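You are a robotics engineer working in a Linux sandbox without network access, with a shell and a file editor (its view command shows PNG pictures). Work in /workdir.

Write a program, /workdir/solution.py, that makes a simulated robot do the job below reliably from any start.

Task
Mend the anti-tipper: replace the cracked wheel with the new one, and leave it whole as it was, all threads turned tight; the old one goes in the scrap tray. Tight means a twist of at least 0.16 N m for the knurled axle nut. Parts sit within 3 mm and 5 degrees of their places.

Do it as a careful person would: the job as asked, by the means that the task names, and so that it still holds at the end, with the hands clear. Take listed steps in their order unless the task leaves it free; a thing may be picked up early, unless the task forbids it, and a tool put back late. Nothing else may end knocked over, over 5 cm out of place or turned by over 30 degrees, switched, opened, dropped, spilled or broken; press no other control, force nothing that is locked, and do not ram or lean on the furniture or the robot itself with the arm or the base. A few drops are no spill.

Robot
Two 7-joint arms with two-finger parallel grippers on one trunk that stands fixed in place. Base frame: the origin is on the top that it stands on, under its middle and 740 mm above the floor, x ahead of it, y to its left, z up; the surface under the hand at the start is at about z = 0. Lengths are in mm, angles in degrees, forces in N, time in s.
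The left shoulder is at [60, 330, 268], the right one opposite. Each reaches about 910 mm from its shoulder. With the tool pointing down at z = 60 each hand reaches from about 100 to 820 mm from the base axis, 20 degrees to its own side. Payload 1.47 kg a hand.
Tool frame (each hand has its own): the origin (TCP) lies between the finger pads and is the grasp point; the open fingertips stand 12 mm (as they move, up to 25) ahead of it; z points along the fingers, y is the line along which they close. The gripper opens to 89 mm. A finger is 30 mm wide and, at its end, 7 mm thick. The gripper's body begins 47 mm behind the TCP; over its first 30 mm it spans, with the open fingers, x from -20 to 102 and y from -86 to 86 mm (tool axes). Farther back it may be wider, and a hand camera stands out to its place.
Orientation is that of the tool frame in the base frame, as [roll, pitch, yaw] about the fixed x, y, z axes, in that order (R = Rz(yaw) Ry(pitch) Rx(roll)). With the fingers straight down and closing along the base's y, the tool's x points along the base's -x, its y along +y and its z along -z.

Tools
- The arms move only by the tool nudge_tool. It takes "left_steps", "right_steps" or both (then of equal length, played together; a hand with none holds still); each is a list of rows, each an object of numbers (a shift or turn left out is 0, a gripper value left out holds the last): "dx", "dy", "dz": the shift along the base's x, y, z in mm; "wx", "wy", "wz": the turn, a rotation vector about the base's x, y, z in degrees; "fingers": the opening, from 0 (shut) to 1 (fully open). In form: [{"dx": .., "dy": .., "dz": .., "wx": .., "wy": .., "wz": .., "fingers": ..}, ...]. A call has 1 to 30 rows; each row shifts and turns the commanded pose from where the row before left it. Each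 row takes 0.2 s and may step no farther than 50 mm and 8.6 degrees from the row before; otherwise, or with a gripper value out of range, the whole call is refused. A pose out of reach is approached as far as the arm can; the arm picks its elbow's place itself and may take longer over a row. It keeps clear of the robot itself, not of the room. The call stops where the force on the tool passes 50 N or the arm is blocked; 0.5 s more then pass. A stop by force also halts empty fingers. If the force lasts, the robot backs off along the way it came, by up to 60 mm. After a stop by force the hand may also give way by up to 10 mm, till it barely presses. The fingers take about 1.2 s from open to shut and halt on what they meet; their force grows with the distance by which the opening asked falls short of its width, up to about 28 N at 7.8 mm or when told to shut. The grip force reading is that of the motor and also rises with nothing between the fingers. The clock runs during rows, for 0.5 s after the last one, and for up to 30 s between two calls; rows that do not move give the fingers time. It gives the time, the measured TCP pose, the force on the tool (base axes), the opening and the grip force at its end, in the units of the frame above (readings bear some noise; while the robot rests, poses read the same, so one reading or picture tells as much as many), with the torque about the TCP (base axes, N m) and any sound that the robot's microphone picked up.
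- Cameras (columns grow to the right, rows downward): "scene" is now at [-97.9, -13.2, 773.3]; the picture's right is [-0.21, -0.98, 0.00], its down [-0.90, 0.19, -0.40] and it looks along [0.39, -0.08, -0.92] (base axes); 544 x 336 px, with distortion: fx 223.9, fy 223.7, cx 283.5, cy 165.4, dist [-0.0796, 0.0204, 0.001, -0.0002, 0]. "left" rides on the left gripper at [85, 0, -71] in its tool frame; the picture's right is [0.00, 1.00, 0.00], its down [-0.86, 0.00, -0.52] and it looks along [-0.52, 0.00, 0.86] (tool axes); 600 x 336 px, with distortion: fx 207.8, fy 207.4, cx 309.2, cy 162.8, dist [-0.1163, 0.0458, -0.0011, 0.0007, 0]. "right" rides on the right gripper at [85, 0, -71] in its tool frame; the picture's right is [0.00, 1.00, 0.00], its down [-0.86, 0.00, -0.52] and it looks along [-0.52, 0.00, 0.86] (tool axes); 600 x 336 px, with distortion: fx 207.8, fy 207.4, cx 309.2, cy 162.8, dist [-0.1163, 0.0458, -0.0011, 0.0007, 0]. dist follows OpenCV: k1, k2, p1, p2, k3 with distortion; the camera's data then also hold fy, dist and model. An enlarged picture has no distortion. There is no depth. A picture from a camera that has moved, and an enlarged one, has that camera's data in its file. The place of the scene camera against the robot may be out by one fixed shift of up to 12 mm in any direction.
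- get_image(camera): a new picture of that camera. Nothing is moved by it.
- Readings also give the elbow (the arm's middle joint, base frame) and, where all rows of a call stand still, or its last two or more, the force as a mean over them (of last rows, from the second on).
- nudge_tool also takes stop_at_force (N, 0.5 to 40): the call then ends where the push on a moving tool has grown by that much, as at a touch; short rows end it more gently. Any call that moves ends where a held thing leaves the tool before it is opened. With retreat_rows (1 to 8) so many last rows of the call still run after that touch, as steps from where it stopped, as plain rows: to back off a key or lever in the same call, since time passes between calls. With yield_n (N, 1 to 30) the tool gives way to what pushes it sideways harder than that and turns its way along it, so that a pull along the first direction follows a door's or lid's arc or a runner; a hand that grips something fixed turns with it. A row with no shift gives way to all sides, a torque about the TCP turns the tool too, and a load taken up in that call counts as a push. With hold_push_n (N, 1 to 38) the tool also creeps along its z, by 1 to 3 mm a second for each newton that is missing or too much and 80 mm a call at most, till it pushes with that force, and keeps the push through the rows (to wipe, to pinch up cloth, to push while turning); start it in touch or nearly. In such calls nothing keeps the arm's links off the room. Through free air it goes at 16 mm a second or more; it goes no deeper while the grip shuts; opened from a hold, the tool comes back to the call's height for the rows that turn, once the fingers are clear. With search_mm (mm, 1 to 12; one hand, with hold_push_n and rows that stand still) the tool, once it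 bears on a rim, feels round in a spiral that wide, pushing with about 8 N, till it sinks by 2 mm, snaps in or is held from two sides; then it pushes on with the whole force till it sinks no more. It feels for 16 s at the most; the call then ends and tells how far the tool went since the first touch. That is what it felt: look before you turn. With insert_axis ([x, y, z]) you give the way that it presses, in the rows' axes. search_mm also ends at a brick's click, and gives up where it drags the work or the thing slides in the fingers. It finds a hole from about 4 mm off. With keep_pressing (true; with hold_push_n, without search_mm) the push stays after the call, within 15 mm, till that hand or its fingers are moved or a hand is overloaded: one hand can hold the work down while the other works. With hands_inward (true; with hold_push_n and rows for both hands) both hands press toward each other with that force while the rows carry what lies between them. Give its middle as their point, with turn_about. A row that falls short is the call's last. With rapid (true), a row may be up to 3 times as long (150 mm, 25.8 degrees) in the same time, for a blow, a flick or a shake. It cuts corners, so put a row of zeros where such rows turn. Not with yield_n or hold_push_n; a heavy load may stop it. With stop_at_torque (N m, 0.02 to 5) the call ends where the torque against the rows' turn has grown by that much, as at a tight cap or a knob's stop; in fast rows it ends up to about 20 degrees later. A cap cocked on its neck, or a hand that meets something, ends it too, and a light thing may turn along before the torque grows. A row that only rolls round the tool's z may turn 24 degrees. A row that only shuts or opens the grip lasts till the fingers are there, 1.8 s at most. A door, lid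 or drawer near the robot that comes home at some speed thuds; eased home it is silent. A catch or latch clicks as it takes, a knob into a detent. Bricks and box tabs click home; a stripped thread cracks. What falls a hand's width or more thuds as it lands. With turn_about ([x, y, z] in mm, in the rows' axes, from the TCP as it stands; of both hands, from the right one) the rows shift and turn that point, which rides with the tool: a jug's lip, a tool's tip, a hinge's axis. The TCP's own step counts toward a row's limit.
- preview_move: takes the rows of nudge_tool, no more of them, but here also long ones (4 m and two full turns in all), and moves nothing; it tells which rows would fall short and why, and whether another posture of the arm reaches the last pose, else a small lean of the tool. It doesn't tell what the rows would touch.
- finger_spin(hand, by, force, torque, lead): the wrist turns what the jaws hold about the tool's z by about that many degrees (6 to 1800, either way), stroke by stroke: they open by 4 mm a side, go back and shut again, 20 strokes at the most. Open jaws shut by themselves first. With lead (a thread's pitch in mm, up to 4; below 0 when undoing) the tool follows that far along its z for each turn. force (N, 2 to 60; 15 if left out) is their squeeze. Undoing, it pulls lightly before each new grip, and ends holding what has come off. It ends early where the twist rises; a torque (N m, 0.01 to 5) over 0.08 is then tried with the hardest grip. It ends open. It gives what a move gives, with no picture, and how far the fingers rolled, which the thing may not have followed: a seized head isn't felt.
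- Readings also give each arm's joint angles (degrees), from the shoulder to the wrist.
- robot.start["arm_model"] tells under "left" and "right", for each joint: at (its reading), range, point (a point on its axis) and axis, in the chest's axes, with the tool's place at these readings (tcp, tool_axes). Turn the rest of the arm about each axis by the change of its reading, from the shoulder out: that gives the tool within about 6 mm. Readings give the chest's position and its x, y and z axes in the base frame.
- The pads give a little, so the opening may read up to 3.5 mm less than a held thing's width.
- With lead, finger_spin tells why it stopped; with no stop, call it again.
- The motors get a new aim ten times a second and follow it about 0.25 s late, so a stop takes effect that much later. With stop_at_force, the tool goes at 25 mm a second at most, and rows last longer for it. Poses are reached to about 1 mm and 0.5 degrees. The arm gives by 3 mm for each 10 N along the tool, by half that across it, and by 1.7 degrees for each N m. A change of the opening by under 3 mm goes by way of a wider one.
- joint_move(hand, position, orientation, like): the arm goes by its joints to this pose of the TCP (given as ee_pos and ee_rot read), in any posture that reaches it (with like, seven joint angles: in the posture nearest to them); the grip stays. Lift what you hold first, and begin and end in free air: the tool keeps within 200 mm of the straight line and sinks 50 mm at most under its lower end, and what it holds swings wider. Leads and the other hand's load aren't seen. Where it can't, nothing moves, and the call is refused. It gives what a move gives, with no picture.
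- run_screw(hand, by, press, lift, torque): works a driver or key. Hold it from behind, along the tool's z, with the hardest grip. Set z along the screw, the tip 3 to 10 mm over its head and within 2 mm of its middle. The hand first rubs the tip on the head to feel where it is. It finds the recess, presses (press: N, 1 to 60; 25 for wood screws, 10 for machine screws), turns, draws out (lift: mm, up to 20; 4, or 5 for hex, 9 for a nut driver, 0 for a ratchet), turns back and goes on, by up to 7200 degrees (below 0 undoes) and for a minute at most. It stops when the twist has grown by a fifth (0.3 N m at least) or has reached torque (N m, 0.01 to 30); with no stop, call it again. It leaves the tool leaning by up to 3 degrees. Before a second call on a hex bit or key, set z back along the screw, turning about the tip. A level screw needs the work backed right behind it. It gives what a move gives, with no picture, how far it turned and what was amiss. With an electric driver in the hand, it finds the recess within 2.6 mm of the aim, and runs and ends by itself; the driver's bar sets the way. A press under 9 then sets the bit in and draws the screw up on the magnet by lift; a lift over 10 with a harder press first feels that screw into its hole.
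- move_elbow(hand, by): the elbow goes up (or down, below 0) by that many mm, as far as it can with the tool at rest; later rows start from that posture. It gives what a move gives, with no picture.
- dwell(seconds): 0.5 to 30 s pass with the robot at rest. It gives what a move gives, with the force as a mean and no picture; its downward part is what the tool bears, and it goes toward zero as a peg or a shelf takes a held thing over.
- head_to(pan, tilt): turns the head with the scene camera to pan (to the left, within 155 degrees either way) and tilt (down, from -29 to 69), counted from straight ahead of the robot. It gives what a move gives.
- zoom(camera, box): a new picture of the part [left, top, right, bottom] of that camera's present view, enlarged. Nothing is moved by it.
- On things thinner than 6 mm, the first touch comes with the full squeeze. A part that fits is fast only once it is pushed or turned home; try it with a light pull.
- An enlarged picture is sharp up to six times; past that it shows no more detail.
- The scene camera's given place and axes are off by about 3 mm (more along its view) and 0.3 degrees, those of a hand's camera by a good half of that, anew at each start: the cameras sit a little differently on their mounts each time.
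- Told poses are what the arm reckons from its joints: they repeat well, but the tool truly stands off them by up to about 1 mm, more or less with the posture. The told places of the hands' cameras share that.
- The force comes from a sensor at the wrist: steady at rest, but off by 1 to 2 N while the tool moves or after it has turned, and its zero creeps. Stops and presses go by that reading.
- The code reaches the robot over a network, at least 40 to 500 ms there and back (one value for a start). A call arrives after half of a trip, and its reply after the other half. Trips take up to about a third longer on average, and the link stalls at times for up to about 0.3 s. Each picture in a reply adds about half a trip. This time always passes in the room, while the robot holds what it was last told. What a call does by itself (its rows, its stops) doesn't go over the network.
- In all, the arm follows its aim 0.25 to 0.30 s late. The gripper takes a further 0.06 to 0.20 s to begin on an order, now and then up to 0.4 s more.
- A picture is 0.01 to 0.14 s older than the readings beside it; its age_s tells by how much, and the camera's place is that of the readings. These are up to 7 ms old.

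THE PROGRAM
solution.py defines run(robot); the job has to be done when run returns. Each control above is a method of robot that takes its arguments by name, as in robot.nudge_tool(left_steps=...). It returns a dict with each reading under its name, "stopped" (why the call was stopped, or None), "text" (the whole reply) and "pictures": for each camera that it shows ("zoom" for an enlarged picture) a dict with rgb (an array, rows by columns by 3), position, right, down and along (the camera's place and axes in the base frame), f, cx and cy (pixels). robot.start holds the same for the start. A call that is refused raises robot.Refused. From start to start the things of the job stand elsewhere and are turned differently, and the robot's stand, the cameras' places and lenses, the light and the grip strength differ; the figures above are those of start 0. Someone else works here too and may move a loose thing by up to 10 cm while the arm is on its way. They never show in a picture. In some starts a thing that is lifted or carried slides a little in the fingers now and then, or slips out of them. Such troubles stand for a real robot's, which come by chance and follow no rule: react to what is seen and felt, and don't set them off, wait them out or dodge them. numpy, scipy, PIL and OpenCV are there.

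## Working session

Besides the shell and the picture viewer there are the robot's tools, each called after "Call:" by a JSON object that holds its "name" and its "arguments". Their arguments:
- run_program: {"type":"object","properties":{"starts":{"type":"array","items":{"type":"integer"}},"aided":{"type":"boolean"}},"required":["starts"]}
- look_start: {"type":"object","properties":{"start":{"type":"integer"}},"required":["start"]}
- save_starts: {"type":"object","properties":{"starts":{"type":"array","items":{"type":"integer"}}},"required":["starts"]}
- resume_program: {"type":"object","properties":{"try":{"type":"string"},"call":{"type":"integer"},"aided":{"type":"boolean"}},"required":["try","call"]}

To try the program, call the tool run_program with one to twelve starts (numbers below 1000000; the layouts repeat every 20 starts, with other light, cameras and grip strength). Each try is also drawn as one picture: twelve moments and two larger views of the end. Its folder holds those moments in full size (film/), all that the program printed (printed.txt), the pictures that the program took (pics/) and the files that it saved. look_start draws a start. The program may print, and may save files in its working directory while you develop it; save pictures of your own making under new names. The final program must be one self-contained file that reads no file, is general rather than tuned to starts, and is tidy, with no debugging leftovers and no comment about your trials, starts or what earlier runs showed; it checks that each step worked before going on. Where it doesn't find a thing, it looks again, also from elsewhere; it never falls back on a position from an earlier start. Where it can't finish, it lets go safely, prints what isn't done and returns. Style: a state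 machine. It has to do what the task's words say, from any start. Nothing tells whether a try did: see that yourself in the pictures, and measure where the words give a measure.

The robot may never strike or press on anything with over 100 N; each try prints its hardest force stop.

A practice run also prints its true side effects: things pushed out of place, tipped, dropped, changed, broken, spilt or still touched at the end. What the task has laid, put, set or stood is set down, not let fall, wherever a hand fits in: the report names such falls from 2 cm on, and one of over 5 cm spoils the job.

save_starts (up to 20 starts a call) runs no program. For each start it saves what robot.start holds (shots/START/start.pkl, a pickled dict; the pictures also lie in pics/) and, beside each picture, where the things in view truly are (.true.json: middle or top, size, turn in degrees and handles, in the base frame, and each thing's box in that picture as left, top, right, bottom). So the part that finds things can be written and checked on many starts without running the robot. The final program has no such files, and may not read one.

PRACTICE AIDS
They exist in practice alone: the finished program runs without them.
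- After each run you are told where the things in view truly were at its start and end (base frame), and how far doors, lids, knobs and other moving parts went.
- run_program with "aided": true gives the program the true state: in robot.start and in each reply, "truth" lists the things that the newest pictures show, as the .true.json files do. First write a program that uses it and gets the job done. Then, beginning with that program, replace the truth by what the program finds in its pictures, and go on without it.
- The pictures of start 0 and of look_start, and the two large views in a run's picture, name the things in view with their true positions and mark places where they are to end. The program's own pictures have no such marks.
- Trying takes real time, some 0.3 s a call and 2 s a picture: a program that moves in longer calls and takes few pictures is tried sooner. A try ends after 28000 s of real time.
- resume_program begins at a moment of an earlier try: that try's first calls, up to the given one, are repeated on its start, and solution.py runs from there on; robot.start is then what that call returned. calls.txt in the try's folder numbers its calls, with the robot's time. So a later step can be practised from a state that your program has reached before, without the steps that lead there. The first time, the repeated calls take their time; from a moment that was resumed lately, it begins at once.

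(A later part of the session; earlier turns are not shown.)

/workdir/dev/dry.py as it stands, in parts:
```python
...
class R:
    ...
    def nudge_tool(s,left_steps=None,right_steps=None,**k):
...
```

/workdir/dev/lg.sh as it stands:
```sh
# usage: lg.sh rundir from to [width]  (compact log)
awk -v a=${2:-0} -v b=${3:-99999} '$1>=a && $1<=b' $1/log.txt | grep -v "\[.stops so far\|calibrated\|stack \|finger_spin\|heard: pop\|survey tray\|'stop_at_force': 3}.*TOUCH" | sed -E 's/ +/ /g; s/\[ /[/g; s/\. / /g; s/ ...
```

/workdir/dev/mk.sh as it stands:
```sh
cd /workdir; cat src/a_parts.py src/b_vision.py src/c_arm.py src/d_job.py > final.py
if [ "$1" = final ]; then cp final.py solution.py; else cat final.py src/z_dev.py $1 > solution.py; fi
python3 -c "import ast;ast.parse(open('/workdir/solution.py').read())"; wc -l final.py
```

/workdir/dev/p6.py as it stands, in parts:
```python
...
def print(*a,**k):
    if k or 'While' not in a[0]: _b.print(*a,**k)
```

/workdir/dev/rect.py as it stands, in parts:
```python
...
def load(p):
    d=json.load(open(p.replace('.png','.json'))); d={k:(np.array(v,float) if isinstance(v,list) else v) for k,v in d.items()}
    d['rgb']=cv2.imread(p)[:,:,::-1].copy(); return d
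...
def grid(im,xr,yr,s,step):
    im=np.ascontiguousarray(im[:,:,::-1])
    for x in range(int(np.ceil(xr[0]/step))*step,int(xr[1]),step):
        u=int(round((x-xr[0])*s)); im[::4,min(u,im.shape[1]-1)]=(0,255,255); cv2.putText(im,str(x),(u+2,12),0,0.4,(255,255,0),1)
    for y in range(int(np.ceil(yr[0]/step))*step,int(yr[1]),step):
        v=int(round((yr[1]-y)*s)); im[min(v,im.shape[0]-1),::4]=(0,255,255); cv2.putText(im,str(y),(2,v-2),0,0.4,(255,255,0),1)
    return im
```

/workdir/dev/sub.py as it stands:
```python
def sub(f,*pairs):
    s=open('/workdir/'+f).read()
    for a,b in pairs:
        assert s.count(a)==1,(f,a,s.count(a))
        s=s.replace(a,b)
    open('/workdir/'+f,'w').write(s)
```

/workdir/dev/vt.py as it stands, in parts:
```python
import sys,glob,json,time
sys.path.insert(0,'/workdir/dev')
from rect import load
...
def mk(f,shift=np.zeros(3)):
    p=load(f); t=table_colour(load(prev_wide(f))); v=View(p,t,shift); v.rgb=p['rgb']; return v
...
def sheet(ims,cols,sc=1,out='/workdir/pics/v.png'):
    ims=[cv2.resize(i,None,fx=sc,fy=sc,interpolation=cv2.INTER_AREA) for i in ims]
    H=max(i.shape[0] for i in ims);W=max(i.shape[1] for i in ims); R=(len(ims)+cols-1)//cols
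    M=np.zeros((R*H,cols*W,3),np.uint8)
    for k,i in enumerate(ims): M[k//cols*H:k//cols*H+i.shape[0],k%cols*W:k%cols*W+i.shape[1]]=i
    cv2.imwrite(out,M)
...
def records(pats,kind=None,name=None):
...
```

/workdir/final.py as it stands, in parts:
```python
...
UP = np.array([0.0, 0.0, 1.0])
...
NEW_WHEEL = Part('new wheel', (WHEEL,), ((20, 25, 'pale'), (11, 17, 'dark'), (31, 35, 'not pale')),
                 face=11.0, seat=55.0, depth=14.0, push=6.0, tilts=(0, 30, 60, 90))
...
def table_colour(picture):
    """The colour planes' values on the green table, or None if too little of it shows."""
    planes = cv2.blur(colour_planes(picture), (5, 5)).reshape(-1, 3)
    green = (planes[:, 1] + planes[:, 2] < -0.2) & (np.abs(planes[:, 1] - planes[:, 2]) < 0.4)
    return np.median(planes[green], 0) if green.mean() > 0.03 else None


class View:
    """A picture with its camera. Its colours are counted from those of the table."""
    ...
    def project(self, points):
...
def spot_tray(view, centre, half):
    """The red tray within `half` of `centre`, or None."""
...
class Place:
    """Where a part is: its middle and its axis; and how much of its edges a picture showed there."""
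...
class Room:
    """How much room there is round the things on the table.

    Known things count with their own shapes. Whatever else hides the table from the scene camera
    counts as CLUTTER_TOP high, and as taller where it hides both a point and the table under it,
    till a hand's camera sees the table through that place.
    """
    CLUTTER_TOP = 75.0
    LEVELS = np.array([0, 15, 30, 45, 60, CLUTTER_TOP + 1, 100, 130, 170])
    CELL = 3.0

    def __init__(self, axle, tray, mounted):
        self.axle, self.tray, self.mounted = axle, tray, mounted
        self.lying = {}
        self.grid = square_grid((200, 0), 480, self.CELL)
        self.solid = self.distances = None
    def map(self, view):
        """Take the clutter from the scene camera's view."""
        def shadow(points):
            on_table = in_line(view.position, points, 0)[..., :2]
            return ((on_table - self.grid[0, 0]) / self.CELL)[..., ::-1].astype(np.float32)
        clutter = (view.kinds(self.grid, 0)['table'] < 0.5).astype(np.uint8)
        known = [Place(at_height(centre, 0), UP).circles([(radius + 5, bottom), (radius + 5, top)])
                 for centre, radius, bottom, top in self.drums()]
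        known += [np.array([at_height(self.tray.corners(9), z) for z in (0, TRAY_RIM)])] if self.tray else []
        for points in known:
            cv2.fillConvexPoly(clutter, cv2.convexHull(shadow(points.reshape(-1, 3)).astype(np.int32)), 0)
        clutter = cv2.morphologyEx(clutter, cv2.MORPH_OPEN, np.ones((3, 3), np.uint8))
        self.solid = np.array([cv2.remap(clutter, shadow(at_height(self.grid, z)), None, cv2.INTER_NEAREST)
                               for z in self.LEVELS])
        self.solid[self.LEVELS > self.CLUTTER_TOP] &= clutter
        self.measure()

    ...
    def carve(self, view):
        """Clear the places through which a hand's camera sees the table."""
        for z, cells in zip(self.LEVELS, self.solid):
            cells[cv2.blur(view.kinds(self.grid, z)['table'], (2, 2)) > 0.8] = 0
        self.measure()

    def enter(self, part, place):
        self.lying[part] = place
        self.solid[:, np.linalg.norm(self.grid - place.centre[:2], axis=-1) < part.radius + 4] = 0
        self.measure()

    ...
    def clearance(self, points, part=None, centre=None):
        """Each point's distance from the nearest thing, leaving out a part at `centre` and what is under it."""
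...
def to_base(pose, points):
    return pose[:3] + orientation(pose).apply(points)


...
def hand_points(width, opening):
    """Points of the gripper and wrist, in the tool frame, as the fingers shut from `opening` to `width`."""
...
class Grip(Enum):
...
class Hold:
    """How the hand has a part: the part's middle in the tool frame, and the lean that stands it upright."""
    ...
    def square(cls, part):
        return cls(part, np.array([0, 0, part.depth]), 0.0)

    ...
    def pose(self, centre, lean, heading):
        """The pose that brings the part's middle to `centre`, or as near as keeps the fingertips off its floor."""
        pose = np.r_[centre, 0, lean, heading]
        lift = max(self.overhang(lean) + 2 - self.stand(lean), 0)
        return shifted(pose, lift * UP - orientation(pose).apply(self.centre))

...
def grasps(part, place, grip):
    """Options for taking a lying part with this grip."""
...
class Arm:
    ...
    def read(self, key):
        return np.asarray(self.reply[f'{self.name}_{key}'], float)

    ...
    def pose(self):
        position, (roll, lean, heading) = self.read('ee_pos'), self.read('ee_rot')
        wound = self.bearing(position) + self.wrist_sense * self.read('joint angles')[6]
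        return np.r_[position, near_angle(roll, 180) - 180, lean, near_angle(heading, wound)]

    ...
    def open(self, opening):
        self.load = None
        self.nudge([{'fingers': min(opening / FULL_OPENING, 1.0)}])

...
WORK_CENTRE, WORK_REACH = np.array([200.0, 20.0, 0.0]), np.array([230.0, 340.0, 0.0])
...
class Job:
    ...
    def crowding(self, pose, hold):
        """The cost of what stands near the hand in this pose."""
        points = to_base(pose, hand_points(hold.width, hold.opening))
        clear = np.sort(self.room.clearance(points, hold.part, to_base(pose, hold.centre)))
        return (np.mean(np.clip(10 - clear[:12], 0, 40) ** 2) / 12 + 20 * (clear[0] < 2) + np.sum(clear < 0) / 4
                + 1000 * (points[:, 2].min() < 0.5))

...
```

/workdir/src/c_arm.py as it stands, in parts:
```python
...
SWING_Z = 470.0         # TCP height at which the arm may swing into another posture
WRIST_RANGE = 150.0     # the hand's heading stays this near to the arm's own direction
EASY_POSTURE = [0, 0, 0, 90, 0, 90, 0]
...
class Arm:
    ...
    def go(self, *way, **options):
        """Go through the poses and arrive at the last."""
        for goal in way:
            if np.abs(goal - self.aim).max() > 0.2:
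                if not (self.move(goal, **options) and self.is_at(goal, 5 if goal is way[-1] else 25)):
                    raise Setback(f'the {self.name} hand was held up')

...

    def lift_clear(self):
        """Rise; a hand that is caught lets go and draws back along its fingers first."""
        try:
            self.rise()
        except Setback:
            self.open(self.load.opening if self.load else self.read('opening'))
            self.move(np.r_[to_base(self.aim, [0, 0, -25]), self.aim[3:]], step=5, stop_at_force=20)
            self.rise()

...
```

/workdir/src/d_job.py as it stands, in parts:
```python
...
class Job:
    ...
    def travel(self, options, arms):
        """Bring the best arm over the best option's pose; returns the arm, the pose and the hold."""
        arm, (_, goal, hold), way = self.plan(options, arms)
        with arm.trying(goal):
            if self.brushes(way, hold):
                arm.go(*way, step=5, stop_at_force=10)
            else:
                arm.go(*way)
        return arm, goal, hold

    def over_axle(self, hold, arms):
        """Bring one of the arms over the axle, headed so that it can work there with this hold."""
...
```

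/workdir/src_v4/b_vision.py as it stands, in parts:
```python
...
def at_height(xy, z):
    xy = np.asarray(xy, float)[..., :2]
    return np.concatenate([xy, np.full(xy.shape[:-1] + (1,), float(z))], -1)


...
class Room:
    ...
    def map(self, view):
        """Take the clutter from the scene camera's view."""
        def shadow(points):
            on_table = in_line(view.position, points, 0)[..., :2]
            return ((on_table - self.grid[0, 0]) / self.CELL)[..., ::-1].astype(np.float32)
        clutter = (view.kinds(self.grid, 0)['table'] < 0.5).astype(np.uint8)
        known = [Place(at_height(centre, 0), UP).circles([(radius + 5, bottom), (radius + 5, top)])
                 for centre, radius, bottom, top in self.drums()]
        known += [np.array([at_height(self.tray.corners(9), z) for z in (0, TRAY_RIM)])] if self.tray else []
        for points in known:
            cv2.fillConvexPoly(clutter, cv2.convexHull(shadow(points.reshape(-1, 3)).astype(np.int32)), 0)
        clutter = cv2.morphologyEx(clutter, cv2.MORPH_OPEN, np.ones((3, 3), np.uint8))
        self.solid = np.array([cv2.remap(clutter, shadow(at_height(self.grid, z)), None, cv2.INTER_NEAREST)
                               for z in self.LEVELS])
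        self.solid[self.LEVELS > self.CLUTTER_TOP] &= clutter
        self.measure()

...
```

```bash
cd /workdir && for s in 92 93; do n=$(grep -n SETBACK runs/046_start$s/log.txt | head -1 | awk -F: '{print $2}' | awk '{print $1}'); sh dev/lg.sh runs/046_start$s $((n-22)) $((n+45)) 230 | grep -v "on new\|prop \|rest "; echo; done; sh dev/lg.sh runs/046_start84 120 220 200 | grep -v "on new\|prop "; for d in runs/046*; do grep -h "grip " $d/log.txt | sed -E 's/.*elbow \[ *([-0-9.]+) +([-0-9.]+) +([-0-9.]+) *\]/\3/' | sort -n | head -1; done | tr '\n' ' '
```

```text
 141 448.3 plan new wheel right [124.7 -48.5 55.2 0 -24 60] TOP x-15 cost 36 pv 1 clear 3
 141 448.3 GUARDED right [124.7 -48.5 140 0 -24 60]
 152 489.0 drag [-28.9 -34.5 0] [95.8 -83.5 49.2 0.2 -23.9 59.9]
 153 490.1 right {'stop_at_force': 20} [96.1, -82.4, 51.6] [-179.9, -23.9, 59.8] op 0.0 ['right hand out of reach, row 2 (row 2: joint 4 at its end (1 is at the shoulder); short by 4.0 mm and 0.0 degrees)']
 156 491.4 right {} [96.1, -82.3, 51.7] [-179.9, -23.9, 59.8] op 0.0 ['right hand out of reach, row 1 (row 1: joint 4 at its end (1 is at the shoulder); short by 44.0 mm and 6.0 degrees)']
 156 491.4 SETBACK the right hand was held up
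 156 491.4 > recover new wheel
 157 492.3 right {'stop_at_force': 20} [96.2, -81.3, 52.3] [-179.9, -23.9, 59.8] op 0.0 ['right hand out of reach, row 1 (row 1: joint 4 at its end (1 is at the shoulder); short by 5.0 mm and 0.0 degrees)']
 158 493.2 right {'stop_at_force': 20} [96.2, -81.4, 52.2] [-179.9, -23.9, 59.8] op 0.0 ["right hand out of reach, row 1 (row 1: the arm would meet the robot's body; short by 5.0 mm and 0.0 degrees)"]
 159 493.2 plan new wheel right [199.2 50.3 69 0 0 75] cost 2 pv 4 clear 11
 170 507.0 joint_move right {} [299.9, -359.5, 469.7] [-179.9, 0.0, 0.2] op 0.0 []
 172 508.4 plan new wheel left [199.2 50.3 69 0 0 75] cost 4 pv 2 clear 11
 177 513.7 > put_on_wheel
 177 513.7 > pick_up new wheel
 184 518.7 plan new wheel left [101 -81.5 26.3 0 12 -105] x-5 cost 11 pv 3 clear 12
 184 518.7 GUARDED left [101 -81.5 140 0 12 -105]
 194 557.6 plan new wheel left [100.6 -74.3 25.2 0 0 -30] cost 4 pv 1 clear 3
 194 557.6 GUARDED left [100.6 -74.3 140 0 0 -30]

 123 398.4 > put_on_wheel
 123 398.4 > pick_up new wheel
 126 398.4 plan new wheel right [166 -68 25.2 0 0 15] cost 3 pv 3 clear 25
 132 414.4 plan new wheel right [161.6 -68.2 25.2 0 0 15] cost 0 pv 1 clear 27
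 142 434.5 right {'stop_at_force': 6} [161.1, -68.0, 47.7] [-180.0, -0.1, 14.8] op 72.8 ["right hand out of reach, row 3 (row 3: the arm would meet the robot's body; short by 3.0 mm and 0.0 degrees)"]
 142 434.5 SETBACK the right hand was held up
 142 434.5 > recover new wheel
 144 438.9 plan new wheel right [249.5 -99.8 69 0 0 30] cost 0 pv 2 clear 14
 152 449.4 joint_move right {} [299.9, -360.4, 470.9] [179.9, 0.1, -0.1] op 72.8 []
 154 450.7 plan new wheel left [249.5 -99.8 69 0 0 30] cost 5 pv 2 clear 14
 158 454.7 > put_on_wheel
 158 454.7 > pick_up new wheel
 164 460.5 plan new wheel left [166 -68 25.2 0 0 15] cost 5 pv 2 clear 25
 170 472.4 plan new wheel left [161.3 -67.6 25.3 0 0 15] cost 2 pv 1 clear 27
 181 494.5 grip left new wheel [-0 -0 14.] 0 op 57.7 q [62 12 13 141 -5 27 94.] elbow [102 226 544.]
 183 500.5 plan new wheel left [249.5 -99.8 69 0 0 30] x0 cost 2 pv 2 clear 14
 186 502.3 held new wheel [249.4 -98.5 124.2] tilt 1.3 b 29 m 0.88 ERR [-0.6 0.5 -1.8] true tilt 0

 120 421.3 tray Tray(centre=array([218., 84.]), yaw=108) ([219.0, 83.0, 15.0], 109.0)
 125 436.6 > scrap_wheel
 130 439.7 > put_on_wheel
 130 439.7 > pick_up new wheel
 147 439.7 plan new wheel left [83.3 222.9 27.9 0 24 -75] x5 cost 47 pv 17 clear 9
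 152 456.2 rest new wheel [79.7 228.2 11.3] tilt 0.0 b 0 m 0.89 ERR [0.7 1.2 0.3] true tilt 0
 162 465.9 plan new wheel left [81.1 222.7 27.9 0 24 -75] cost 49 pv 8 clear 9
 167 471.2 rest new wheel [79.8 228.2 11.3] tilt 0.0 b 0 m 0.87 ERR [0.8 1.2 0.3] true tilt 0
 174 484.4 grip left new wheel [1.6 0 17.6] 24 op 58.1 q [58 -30 27 180 19 53 -11.] elbow [-17 406 545.]
 176 489.6 plan new wheel left [152.8 55.3 71.7 0 24 60] x1 cost 1 pv 2 clear 11
 180 494.4 held new wheel [150.5 51.5 121.7] tilt 0.4 b 74 m 0.68 ERR [-0.5 -0.5 -2.3] true tilt 1
 183 508.6 left {'hold_push_n': 6.0, 'search_mm': 4} [151.9, 54.9, 72.4] [-179.8, 24.0, 60.8] op 58.1 ['the left tool went since the first touch: [-0.8, -1.4, -21.8]', 'stopped in row 10 (left hand): 
 186 513.1 plan new wheel left [150 50.4 69 0 0 45] cost 29 pv 1 clear -3
 186 513.1 GUARDED left [150 50.4 140 0 0 45]
 190 515.6 > put_on_nut
 190 515.6 > pick_up nut
 196 519.6 plan nut right [242 219 27.2 0 0 0] cost 4 pv 2 clear 11
 201 531.9 rest nut [241.8 222 7] tilt 0.0 b 0 m 0.90 ERR [-0.2 -1 -0] true tilt 0
 202 531.9 plan nut right [241.8 222 27.2 0 0 0] cost 2 pv 1 clear 11
 206 535.5 rest nut [241.8 222 6.9] tilt 0.0 b 0 m 0.88 ERR [-0.2 -1 -0.1] true tilt 0
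 213 546.9 plan nut right [241.8 222 27.1 0 0 0] cost 2 pv 2 clear 11
 216 547.7 rest nut [244.6 221.9 13.5] tilt 90.0 b -60 m 0.00 ERR [-54.4 4.9 6.5] true tilt 0
 217 547.7 rest nut [298.4 216.6 7.1] tilt 0.0 b 0 m 1.00 ERR [-0.6 -0.4 0.1] true tilt 0
 218 547.7 plan nut right [299 217 29.8 0 -12 30] x-5 cost 5 pv 1 clear 8
 218 547.7 GUARDED right [299 217 140 0 -12 30.]
454. 451. 433. 440. 352. 369. 525. 251. 538. 536. 442. 253. 
```

```bash
cd /workdir && sh dev/lg.sh runs/046_start92 120 143 200; sh dev/lg.sh runs/046_start92 184 215 200; grep -h "grip " runs/046_start{90,94}/log.txt | sed -E 's/ +/ /g' | cut -c1-150; grep -c "TOP\|FACES" runs/046*/log.txt runs/035*/log.txt runs/031*/log.txt | grep -v ":0"
```

```text
 121 409.0 > scrap_wheel
 126 412.2 > put_on_wheel
 126 412.2 > pick_up new wheel
 133 412.2 plan new wheel right [120.7 -48.5 25.2 0 0 -30] x5 cost 63 pv 7 clear -14
 133 412.2 GUARDED right [120.7 -48.5 140 0 0 -30]
 140 448.3 rest new wheel [123 -51.5 11.3] tilt 0.0 b 0 m 0.92 ERR [-0 0.5 0.3] true tilt 0
 141 448.3 plan new wheel right [124.7 -48.5 55.2 0 -24 60] TOP x-15 cost 36 pv 1 clear 3
 141 448.3 GUARDED right [124.7 -48.5 140 0 -24 60]
 184 518.7 plan new wheel left [101 -81.5 26.3 0 12 -105] x-5 cost 11 pv 3 clear 12
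 184 518.7 GUARDED left [101 -81.5 140 0 12 -105]
 193 557.6 rest new wheel [100.6 -74.3 11.2] tilt 0.0 b 0 m 0.86 ERR [-0.4 1.7 0.2] true tilt 0
 194 557.6 plan new wheel left [100.6 -74.3 25.2 0 0 -30] cost 4 pv 1 clear 3
 194 557.6 GUARDED left [100.6 -74.3 140 0 0 -30]
 198 566.5 rest new wheel [100 -74.8 11.1] tilt 0.0 b 0 m 0.85 ERR [-1 1.2 0.1] true tilt 0
 205 580.6 grip left new wheel [0 -0 14.] 0 op 57.2 q [34 18 48 141 -27 29 74.] elbow [141 229 536.]
 207 585.9 plan new wheel left [199.2 50.3 69 0 0 60] cost 1 pv 2 clear 9
 213 593.7 held new wheel [199.4 50.8 125] tilt 0.7 b 106 m 0.83 ERR [-0.6 -0.2 -1] true tilt 0
 47 56.6 grip right axle cap [ 0. 0. 20.] 0.0 op 17.7 q [ -4. -97. 68. 162. 71. 103. 12.] elbow [-229. -259. 251.]
 87 306.1 grip right axle nut [ 0. 0. 20.] 0.0 op 26.7 q [ 115. -51. -52. 167. -45. 60. -172.] elbow [ 184. -501. 478.]
 111 351.4 grip right cracked wheel [ 0. 0. 14.] 0.0 op 58.0 q [ 65. -28. 6. 173. 4. 35. 6.] elbow [ 16. -411. 551.]
 166 448.7 grip right new wheel [-9.3 -0. 17.4] 12 op 57.7 q [ 60. -9. 19. 166. 32. 29. 50.] elbow [ 47. -318. 565.]
 202 503.8 grip right axle nut [ 0. -0. 20.2] 0 op 26.7 q [ 21. 3. 36. 155. -4. 24. 106.] elbow [ 101. -281. 559.]
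 246 709.6 grip right axle nut [ 0. 0. 20.] 0.0 op 27.3 q [ 45. -37. 30. 170. 24. 45. 37.] elbow [ -56. -409. 530.]
 281 748.5 grip right axle cap [ 0. -0. 20.] 0 op 18.0 q [ 25. -7. 29. 165. 9. 22. 90.] elbow [ 57. -303. 564.]
 46 63.0 grip left axle cap [ 0. 0. 20.] 0.0 op 18.0 q [ 26. -6. 50. 143. 7. 41. 72.] elbow [ 44. 293. 563.]
 85 334.6 grip left axle nut [ 0. 0. 20.] 0.0 op 26.8 q [ -5. -24. 82. 142. 33. 47. 172.] elbow [-48. 268. 538.]
 108 378.7 grip right cracked wheel [ 0. 0. 14.] 0.0 op 58.0 q [ -7. -95. 80. 156. 82. 99. 77.] elbow [-224. -241. 253.]
 147 461.8 grip left new wheel [-10. 0. 14.] 0 op 56.8 q [ 29. 1. 47. 157. -2. 22. 48.] elbow [ 76. 277. 561.]
 182 522.1 grip left axle nut [ 0. -0. 20.2] 0 op 28.1 q [ 34. -11. 28. 168. 13. 22. 4.] elbow [ 38. 314. 565.]
 228 738.0 grip left axle nut [ 0. 0. 20.] 0.0 op 27.6 q [ 39. -3. 38. 144. 2. 38. 15.] elbow [ 61. 288. 563.]
 263 782.1 grip left axle cap [ 0. -0. 20.] 0 op 17.6 q [ 24. 0. 38. 157. -1. 22. 3.] elbow [ 87. 283. 561.]
runs/046_start92/log.txt:1
runs/035_start52/log.txt:1
runs/035_start59/log.txt:3
```

```bash
cd /workdir && ls runs/046_start92/pics | grep png | sed -n 30,52p | tr '\n' ' '; python3 - <<'E'
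import sys,glob; sys.path.insert(0,'dev')
from vt import *
F=sorted(glob.glob('runs/046_start92/pics/*.png'),key=lambda f:int(f.rsplit('/',1)[1].split('_')[0]))
R=[r for r in records('046_start92',kind='rest',name='new wheel')]
i=F.index(R[0]['file'].replace('/workdir/',''))
print(F[i-3:i+1])
sheet([cv2.imread(f) for f in F[i-2:i]],2,1.1)
E
```

```text
096_zoom.png 101_right.png 102_zoom.png 111_right.png 120_scene.png 121_zoom.png 128_left.png 129_zoom.png 137_left.png 147_scene.png 148_zoom.png 149_scene.png 150_zoom.png 162_right.png 163_zoom.png 167_right.png 168_zoom.png 169_zoom.png 170_zoom.png 189_right.png 190_zoom.png 201_left.png 202_zoom.png ['runs/046_start92/pics/149_scene.png', 'runs/046_start92/pics/150_zoom.png', 'runs/046_start92/pics/162_right.png', 'runs/046_start92/pics/163_zoom.png']
```

View /workdir/pics/v.png

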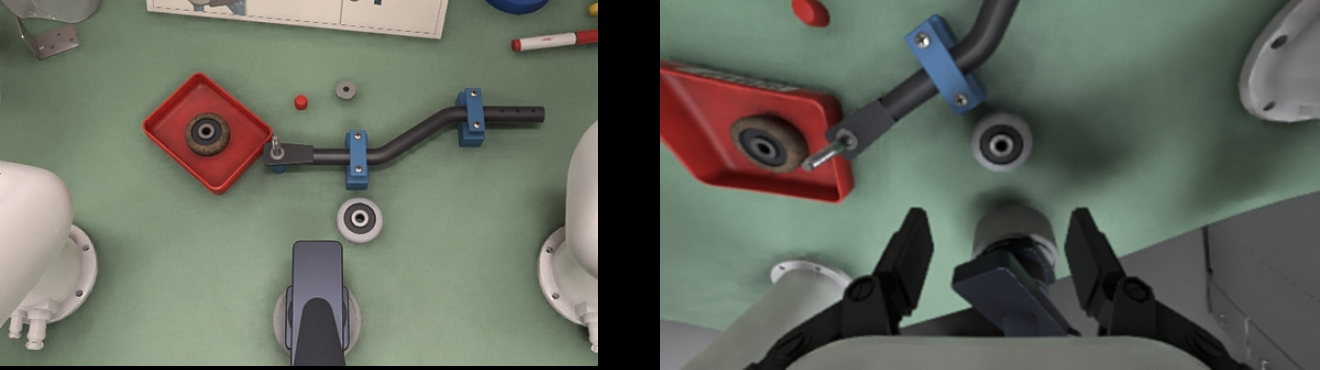

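```bash
cd /workdir && python3 - <<'E'
import sys,glob; sys.path.insert(0,'dev')
from vt import *
from scipy.optimize import least_squares
a=mk('/workdir/runs/046_start92/pics/150_zoom.png'); b=mk('/workdir/runs/046_start92/pics/162_right.png')
for pa,pb in (((358,136),(922,41)),((358,169),(961,99)),((277,139),(808,165))):
    ua=np.array(pa)/1.1; ub=(np.array(pb)-[660,0])/1.1
    r=least_squares(lambda p:np.r_[a.project(p)-ua,b.project(p)-ub],[200,-50,50.]); print(r.x,r.fun)
E
```

```text
[219.91 -51.74  55.29] [-2.15 -2.65  1.58  0.28]
[178.12 -50.95  47.88] [-2.3  -1.54  1.6  -0.03]
[199.8   43.05  93.64] [-1.04 -3.16  1.36  0.54]
```

```bash
cd /workdir && cat > dev/t_room.py <<'E'
import sys,glob; sys.path.insert(0,'dev')
from rect import load
exec(open('final.py').read())
np.set_printoptions(precision=1,suppress=True,linewidth=200)
def mk(f,w): return View(load(f),table_colour(load(w)),np.zeros(3))
P='runs/046_start92/pics/'
a=mk(P+'150_zoom.png',P+'149_scene.png'); b=mk(P+'162_right.png',P+'162_right.png')
for top in (75,70,64):
    Room.CLUTTER_TOP=top; Room.LEVELS=np.array([0,15,30,45,min(60,top-8),top+1,100,130,170])
    j=Job.__new__(Job); j.room=Room(np.array([200,50.]),spot_tray(a,WORK_CENTRE,360),[])
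    pl=Place(np.array([123,-51.5,11.2]),UP)
    j.room.lying[NEW_WHEEL]=pl; j.room.map(a)
    for step in range(2):
        o=sorted(((c+j.crowding(p,h),p,h.centre[0]) for c,p,h in grasps(NEW_WHEEL,pl,Grip.ACROSS)),key=lambda t:t[0])
        print(top,step,[(round(c),p[4:].tolist(),int(x)) for c,p,x in o[:7]])
        j.room.carve(b); j.room.enter(NEW_WHEEL,pl)
E
python3 dev/t_room.py
```

```text
75 0 [(60, [0.0, -45.0], 10), (61, [0.0, -45.0], 5), (61, [35.0, -120.0], -10), (61, [-35.0, 60.0], 10), (62, [0.0, -165.0], 0), (63, [-45.0, 60.0], 10), (63, [24.0, -120.0], -10)]
75 1 [(41, [0.0, -165.0], 5), (42, [0.0, -45.0], 0), (43, [0.0, -165.0], 10), (43, [0.0, -45.0], 5), (45, [35.0, -120.0], -10), (45, [-35.0, 60.0], 10), (46, [0.0, -150.0], 5)]
70 0 [(52, [0.0, -30.0], 0), (56, [0.0, -45.0], 10), (57, [0.0, -45.0], 5), (61, [35.0, -120.0], -10), (61, [-35.0, 60.0], 10), (61, [0.0, -30.0], 5), (61, [0.0, -165.0], 0)]
70 1 [(41, [0.0, -45.0], 0), (41, [0.0, -165.0], 5), (42, [0.0, -45.0], 5), (42, [0.0, -165.0], 10), (44, [0.0, -45.0], -5), (45, [35.0, -120.0], -10), (45, [-35.0, 60.0], 10)]
64 0 [(53, [0.0, -30.0], 0), (55, [0.0, -45.0], 5), (55, [0.0, -45.0], 10), (59, [0.0, -45.0], 0), (59, [0.0, -60.0], 5), (60, [35.0, -120.0], -10), (60, [-35.0, 60.0], 10)]
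64 1 [(41, [0.0, -45.0], 0), (41, [0.0, -165.0], 5), (42, [0.0, -45.0], 5), (42, [0.0, -165.0], 10), (44, [0.0, -45.0], -5), (45, [35.0, -120.0], -10), (45, [-35.0, 60.0], 10)]
```

```bash
cd /workdir && cat >> dev/t_room.py <<'E'
Room.CLUTTER_TOP=75; Room.LEVELS=np.array([0,15,30,45,60,76,100,130,170])
j.room=Room(np.array([200,50.]),spot_tray(a,WORK_CENTRE,360),[]); j.room.lying[NEW_WHEEL]=pl; j.room.map(a); j.room.carve(b); j.room.enter(NEW_WHEEL,pl)
h=Hold.square(NEW_WHEEL)
for hd in (0,-15,-30,-45):
    p=h.pose(pl.centre,0,hd); pts=to_base(p,hand_points(h.width,h.opening)); c=j.room.clearance(pts,h.part,pl.centre)
    i=np.argsort(c)[:40:5]; print(hd,round(j.crowding(p,h)),(c<0).sum(),[(pts[k].round().astype(int).tolist(),round(c[k])) for k in i])
ims=[]
for s,z in zip(j.room.solid,Room.LEVELS):
    im=cv2.cvtColor((s*200).astype(np.uint8),cv2.COLOR_GRAY2BGR)
    c=((pl.centre[:2]-j.room.grid[0,0])/3).round().astype(int); cv2.circle(im,(int(c[1]),int(c[0])),10,(0,255,0),1)
    im=im[c[0]-45:c[0]+55,c[1]-50:c[1]+50][::-1,::-1]; im=cv2.resize(im,None,fx=2.5,fy=2.5,interpolation=0); cv2.putText(im,str(z),(3,14),0,.5,(0,255,255)); ims.append(im)
cv2.imwrite('pics/v.png',np.hstack([ims[k] for k in (0,3,5,6,8)]))
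E
python3 dev/t_room.py | tail -4
```

```text
0 71 59 [([194, -51, 75], -14), ([178, -51, 75], -11), ([211, -40, 75], -8), ([211, -51, 88], -6), ([194, -74, 75], -6), ([194, -40, 101], -3), ([194, -29, 75], -3), ([178, -74, 88], -3)]
-15 63 48 [([179, -55, 75], -14), ([195, -59, 88], -9), ([160, -61, 75], -7), ([197, -49, 114], -6), ([176, -66, 75], -6), ([202, -95, 75], -4), ([192, -70, 88], -3), ([179, -55, 127], -3)]
-30 50 28 [([181, -60, 88], -14), ([181, -60, 101], -6), ([170, -54, 166], -3), ([170, -54, 186], -3), ([167, -52, 114], -3), ([204, -86, 75], -3), ([168, -39, 217], 3), ([176, -44, 205], 3)]
-45 42 25 [([166, -63, 75], -6), ([170, -51, 265], -4), ([168, -66, 127], -3), ([168, -66, 146], -3), ([154, -42, 4], -3), ([171, -39, 205], 3), ([190, -6, 69], 3), ([171, -39, 166], 3)]
```

View /workdir/pics/v.png

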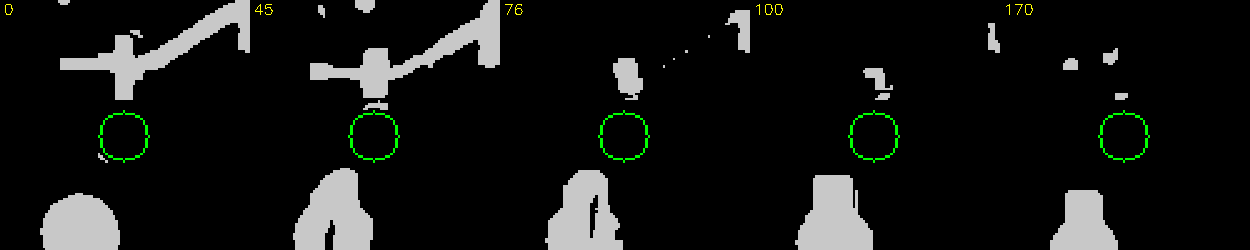

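```bash
cd /workdir && python3 - <<'E'
import sys; sys.path.insert(0,'dev')
from sub import sub
sub('src/b_vision.py',
("""    counts as CLUTTER_TOP high, and as taller where it hides both a point and the table under it,
    till a hand's camera sees the table through that place.
""","""    counts as CLUTTER_TOP high, and as taller where a broad patch hides both a point and the table
    under it, till a hand's camera sees the table through that place.
"""),
("CLUTTER_TOP = 75.0","CLUTTER_TOP = 70.0"),
("""        self.solid[self.LEVELS > self.CLUTTER_TOP] &= clutter
""","""        for cells in self.solid[np.argmax(self.LEVELS > self.CLUTTER_TOP):]:
            cells[:] = cv2.morphologyEx(cells & clutter, cv2.MORPH_OPEN, np.ones((11, 11), np.uint8))
"""))
E
sh dev/mk.sh; cat > dev/t_room.py <<'E'
import sys,glob; sys.path.insert(0,'dev')
from rect import load
exec(open('final.py').read())
np.set_printoptions(precision=1,suppress=True,linewidth=200)
def mk(f,w): return View(load(f),table_colour(load(w)),np.zeros(3))
P='runs/046_start92/pics/'
a=mk(P+'150_zoom.png',P+'149_scene.png'); b=mk(P+'162_right.png',P+'162_right.png')
j=Job.__new__(Job); j.room=Room(np.array([200,50.]),spot_tray(a,WORK_CENTRE,360),[])
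pl=Place(np.array([123,-51.5,11.2]),UP)
j.room.lying[NEW_WHEEL]=pl; j.room.map(a)
ims=[]
for s,z in zip(j.room.solid,Room.LEVELS):
    im=cv2.cvtColor((s*200).astype(np.uint8),cv2.COLOR_GRAY2BGR)
    im=im[::-1,::-1].copy(); cv2.putText(im,str(z),(3,14),0,.5,(0,255,255)); ims.append(im)
cv2.imwrite('pics/v.png',np.hstack([ims[k] for k in (4,5,6,8)]))
for step in range(2):
    o=sorted(((c+j.crowding(p,h),p,h.centre[0]) for c,p,h in grasps(NEW_WHEEL,pl,Grip.ACROSS)),key=lambda t:t[0])
    print(step,[(round(c),p[4:].tolist(),int(x)) for c,p,x in o[:7]])
    j.room.carve(b); j.room.enter(NEW_WHEEL,pl)
E
python3 dev/t_room.py
```

```text
1412 final.py
0 [(2, [0.0, 0.0], 0), (2, [0.0, 0.0], -5), (3, [0.0, -15.0], -5), (3, [0.0, 0.0], -10), (3, [0.0, -15.0], -10), (4, [0.0, -30.0], 0), (5, [0.0, -165.0], 10)]
1 [(1, [0.0, 0.0], 0), (2, [0.0, 0.0], -5), (3, [0.0, -15.0], -5), (3, [0.0, 0.0], -10), (3, [0.0, -15.0], -10), (4, [0.0, -30.0], 0), (4, [0.0, -30.0], -5)]
```

View /workdir/pics/v.png

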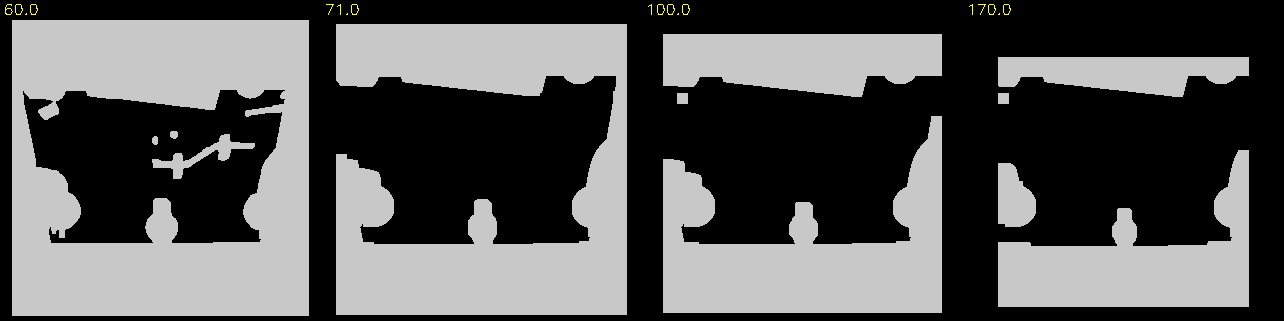

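```bash
cd /workdir && python3 - <<'E'
import sys; sys.path.insert(0,'dev')
from sub import sub
sub('src/b_vision.py',
("""        self.solid = np.array([cv2.remap(clutter, shadow(at_height(self.grid, z)), None, cv2.INTER_NEAREST)
                               for z in self.LEVELS])
""","""        self.solid = np.array([cv2.remap(clutter, shadow(at_height(self.grid, z)), None, cv2.INTER_NEAREST,
                                         borderValue=1) for z in self.LEVELS])
"""))
E
cat > solution.py <<'E'
import numpy as np
def run(robot):
    s=robot.start
    def show(r): print(r['time'],r['right_ee_pos'],r['right_elbow'],r['right_joint angles'],r['stopped'], r['text'].split('\n')[-1][:200])
    show(s)
    r=robot.move_elbow(hand='right',by=150); show(r)
    for z in (100,57,25):
        n=int((r['right_ee_pos'][2]-z)/5)+1
        r=robot.nudge_tool(right_steps=[{'dz':(z-r['right_ee_pos'][2])/n}]*n,stop_at_force=6); show(r)
E
```

```text
(no output)
```

Call:
{"name": "resume_program", "arguments": {"try": "041_start73", "call": 141, "aided": true}}

```text
start 73: the program ran to its end; ended at 452 s after 4 calls; force stops 0; side effects: none; picture: runs/047_start73/film.png
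truly, at the start (base frame, mm): new wheel middle [162.0, -68.0, 11.0], turned 168.0 degrees; knurled axle nut middle [250.0, -100.0, 74.0], turned -90.0 degrees; axle cap middle [250.0, -100.0, 89.0], turned -90.0 degrees; cracked wheel middle [250.0, -100.0, 55.0], turned -90.0 degrees; scrap tray top [331.0, -95.0, 4.0], turned 78.0 degrees; wheel leaflet middle [534.0, -120.0, 133.0], turned -85.0 degrees; marker pen middle [435.0, -490.0, 9.0], turned -82.0 degrees; masking tape middle [540.0, -440.0, 13.0], turned -90.0 degrees; scrap tray middle [331.0, -95.0, 15.0], turned 78.0 degrees; nail brush middle [430.0, -640.0, 17.0], turned -100.0 degrees; spring clamp middle [552.0, -609.0, 12.0], turned -85.0 degrees; tape measure middle [670.0, -430.0, 33.0], turned -70.0 degrees; oil can middle [650.0, -609.0, 93.0], turned -75.0 degrees; angle bracket middle [435.0, 220.0, 30.0], turned -65.0 degrees; safety goggles middle [540.0, 230.0, 37.0], turned -96.0 degrees
truly, at the end (base frame, mm): new wheel middle [162.0, -68.0, 11.0], turned 168.0 degrees; knurled axle nut middle [296.0, 43.0, 7.0], turned -180.0 degrees; axle cap middle [240.0, 7.0, 8.0], turned -90.0 degrees; cracked wheel middle [330.0, -94.0, 15.0], turned -120.0 degrees; scrap tray top [331.0, -95.0, 4.0], turned 78.0 degrees; scrap tray middle [331.0, -95.0, 15.0], turned 78.0 degrees; sanding block middle [430.0, 370.0, 15.0], turned -78.0 degrees; glue bottle middle [530.0, 400.0, 88.0], turned -80.0 degrees; wheel leaflet middle [534.0, -120.0, 133.0], turned -85.0 degrees; angle bracket middle [435.0, 220.0, 30.0], turned -65.0 degrees; safety goggles middle [540.0, 230.0, 37.0], turned -96.0 degrees
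442.2 [162.0, -68.3, 140.2] [-219.1, -230.0, 294.9] [-10.6, -89.2, 64.0, 154.2, 66.4, 100.3, -2.2] None head pan, tilt: [-0.1, 67.0]
443.7 [162.0, -68.2, 141.1] [-179.0, -315.9, 443.9] [7.3, -58.6, 58.1, 157.1, 50.1, 72.4, 12.4] None head pan, tilt: [-0.1, 67.0]
446.2 [162.0, -68.2, 99.3] [-169.9, -306.0, 455.0] [6.1, -54.5, 66.2, 160.0, 56.2, 64.3, 11.1] None head pan, tilt: [-0.1, 67.0]
449.0 [161.7, -68.9, 56.9] [-128.9, -296.1, 495.9] [4.9, -42.0, 73.8, 162.3, 58.4, 49.3, 12.1] None head pan, tilt: [-0.1, 67.0]
451.5 [161.4, -67.9, 25.1] [-31.1, -287.1, 548.0] [4.8, -19.9, 74.7, 164.6, 45.1, 28.0, 22.1] None head pan, tilt: [-0.1, 67.0]
```

```bash
cd /workdir && python3 - <<'E'
import sys; sys.path.insert(0,'dev')
from sub import sub
sub('src/c_arm.py',
("""WRIST_RANGE = 150.0 ""","""ELBOW_Z = 450.0         # elbow height from which the arm folds well as the hand goes down
WRIST_RANGE = 150.0 """),
('''    def lift_clear(self):
''','''    def raise_elbow(self):
        sag = float(ELBOW_Z - self.read('elbow')[2])
        if sag > 40:
            with suppress(self.robot.Refused):
                self.reply = self.robot.move_elbow(hand=self.name, by=sag)

    def lift_clear(self):
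'''))
sub('src/d_job.py',
("""                arm.go(*way)
        return arm, goal, hold
""","""                arm.go(*way)
        arm.raise_elbow()
        return arm, goal, hold
"""))
E
grep -n "def joint_move" -A6 dev/dry.py; grep -n "elbow" dev/dry.py | head
```

```text
27:    def joint_move(s,hand,**k):
28-        j=list(s.s[hand+'_joint angles']); j[0]=j[2]=j[4]=0; s.s[hand+'_joint angles']=j; return s.rep()
29-    def dwell(s,**k): return s.rep()
30-    def finger_spin(s,**k): return s.rep(text='it has come off; the twist at the wrist rose')
31-    def get_image(s,camera): return dict(pictures={camera:load('/workdir/runs/013_start2/pics/004_scene.png')},text='')
32-    def zoom(s,camera,box): return dict(pictures={'zoom':load('/workdir/runs/013_start2/pics/006_zoom.png')},text='')
33-f0,s0=G['fit'],G['spot']
```

```bash
cd /workdir && sed -i 's/^    def dwell(s,\*\*k): return s.rep()/&\n    def move_elbow(s,**k): return s.rep()/' dev/dry.py && sh dev/mk.sh && python3 dev/dry.py 2>&1 | grep -v "^$" | head -6
```

```text
1420 final.py
undefined: set()
While trying to tighten the nut: the nut took only 0.00 N m.
While trying to tighten the nut: the nut took only 0.00 N m.
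The nut is tight: 0.30 N m.
The anti-tipper is mended.
Wed Dec 23 20:54:06 2026    /tmp/prof
```

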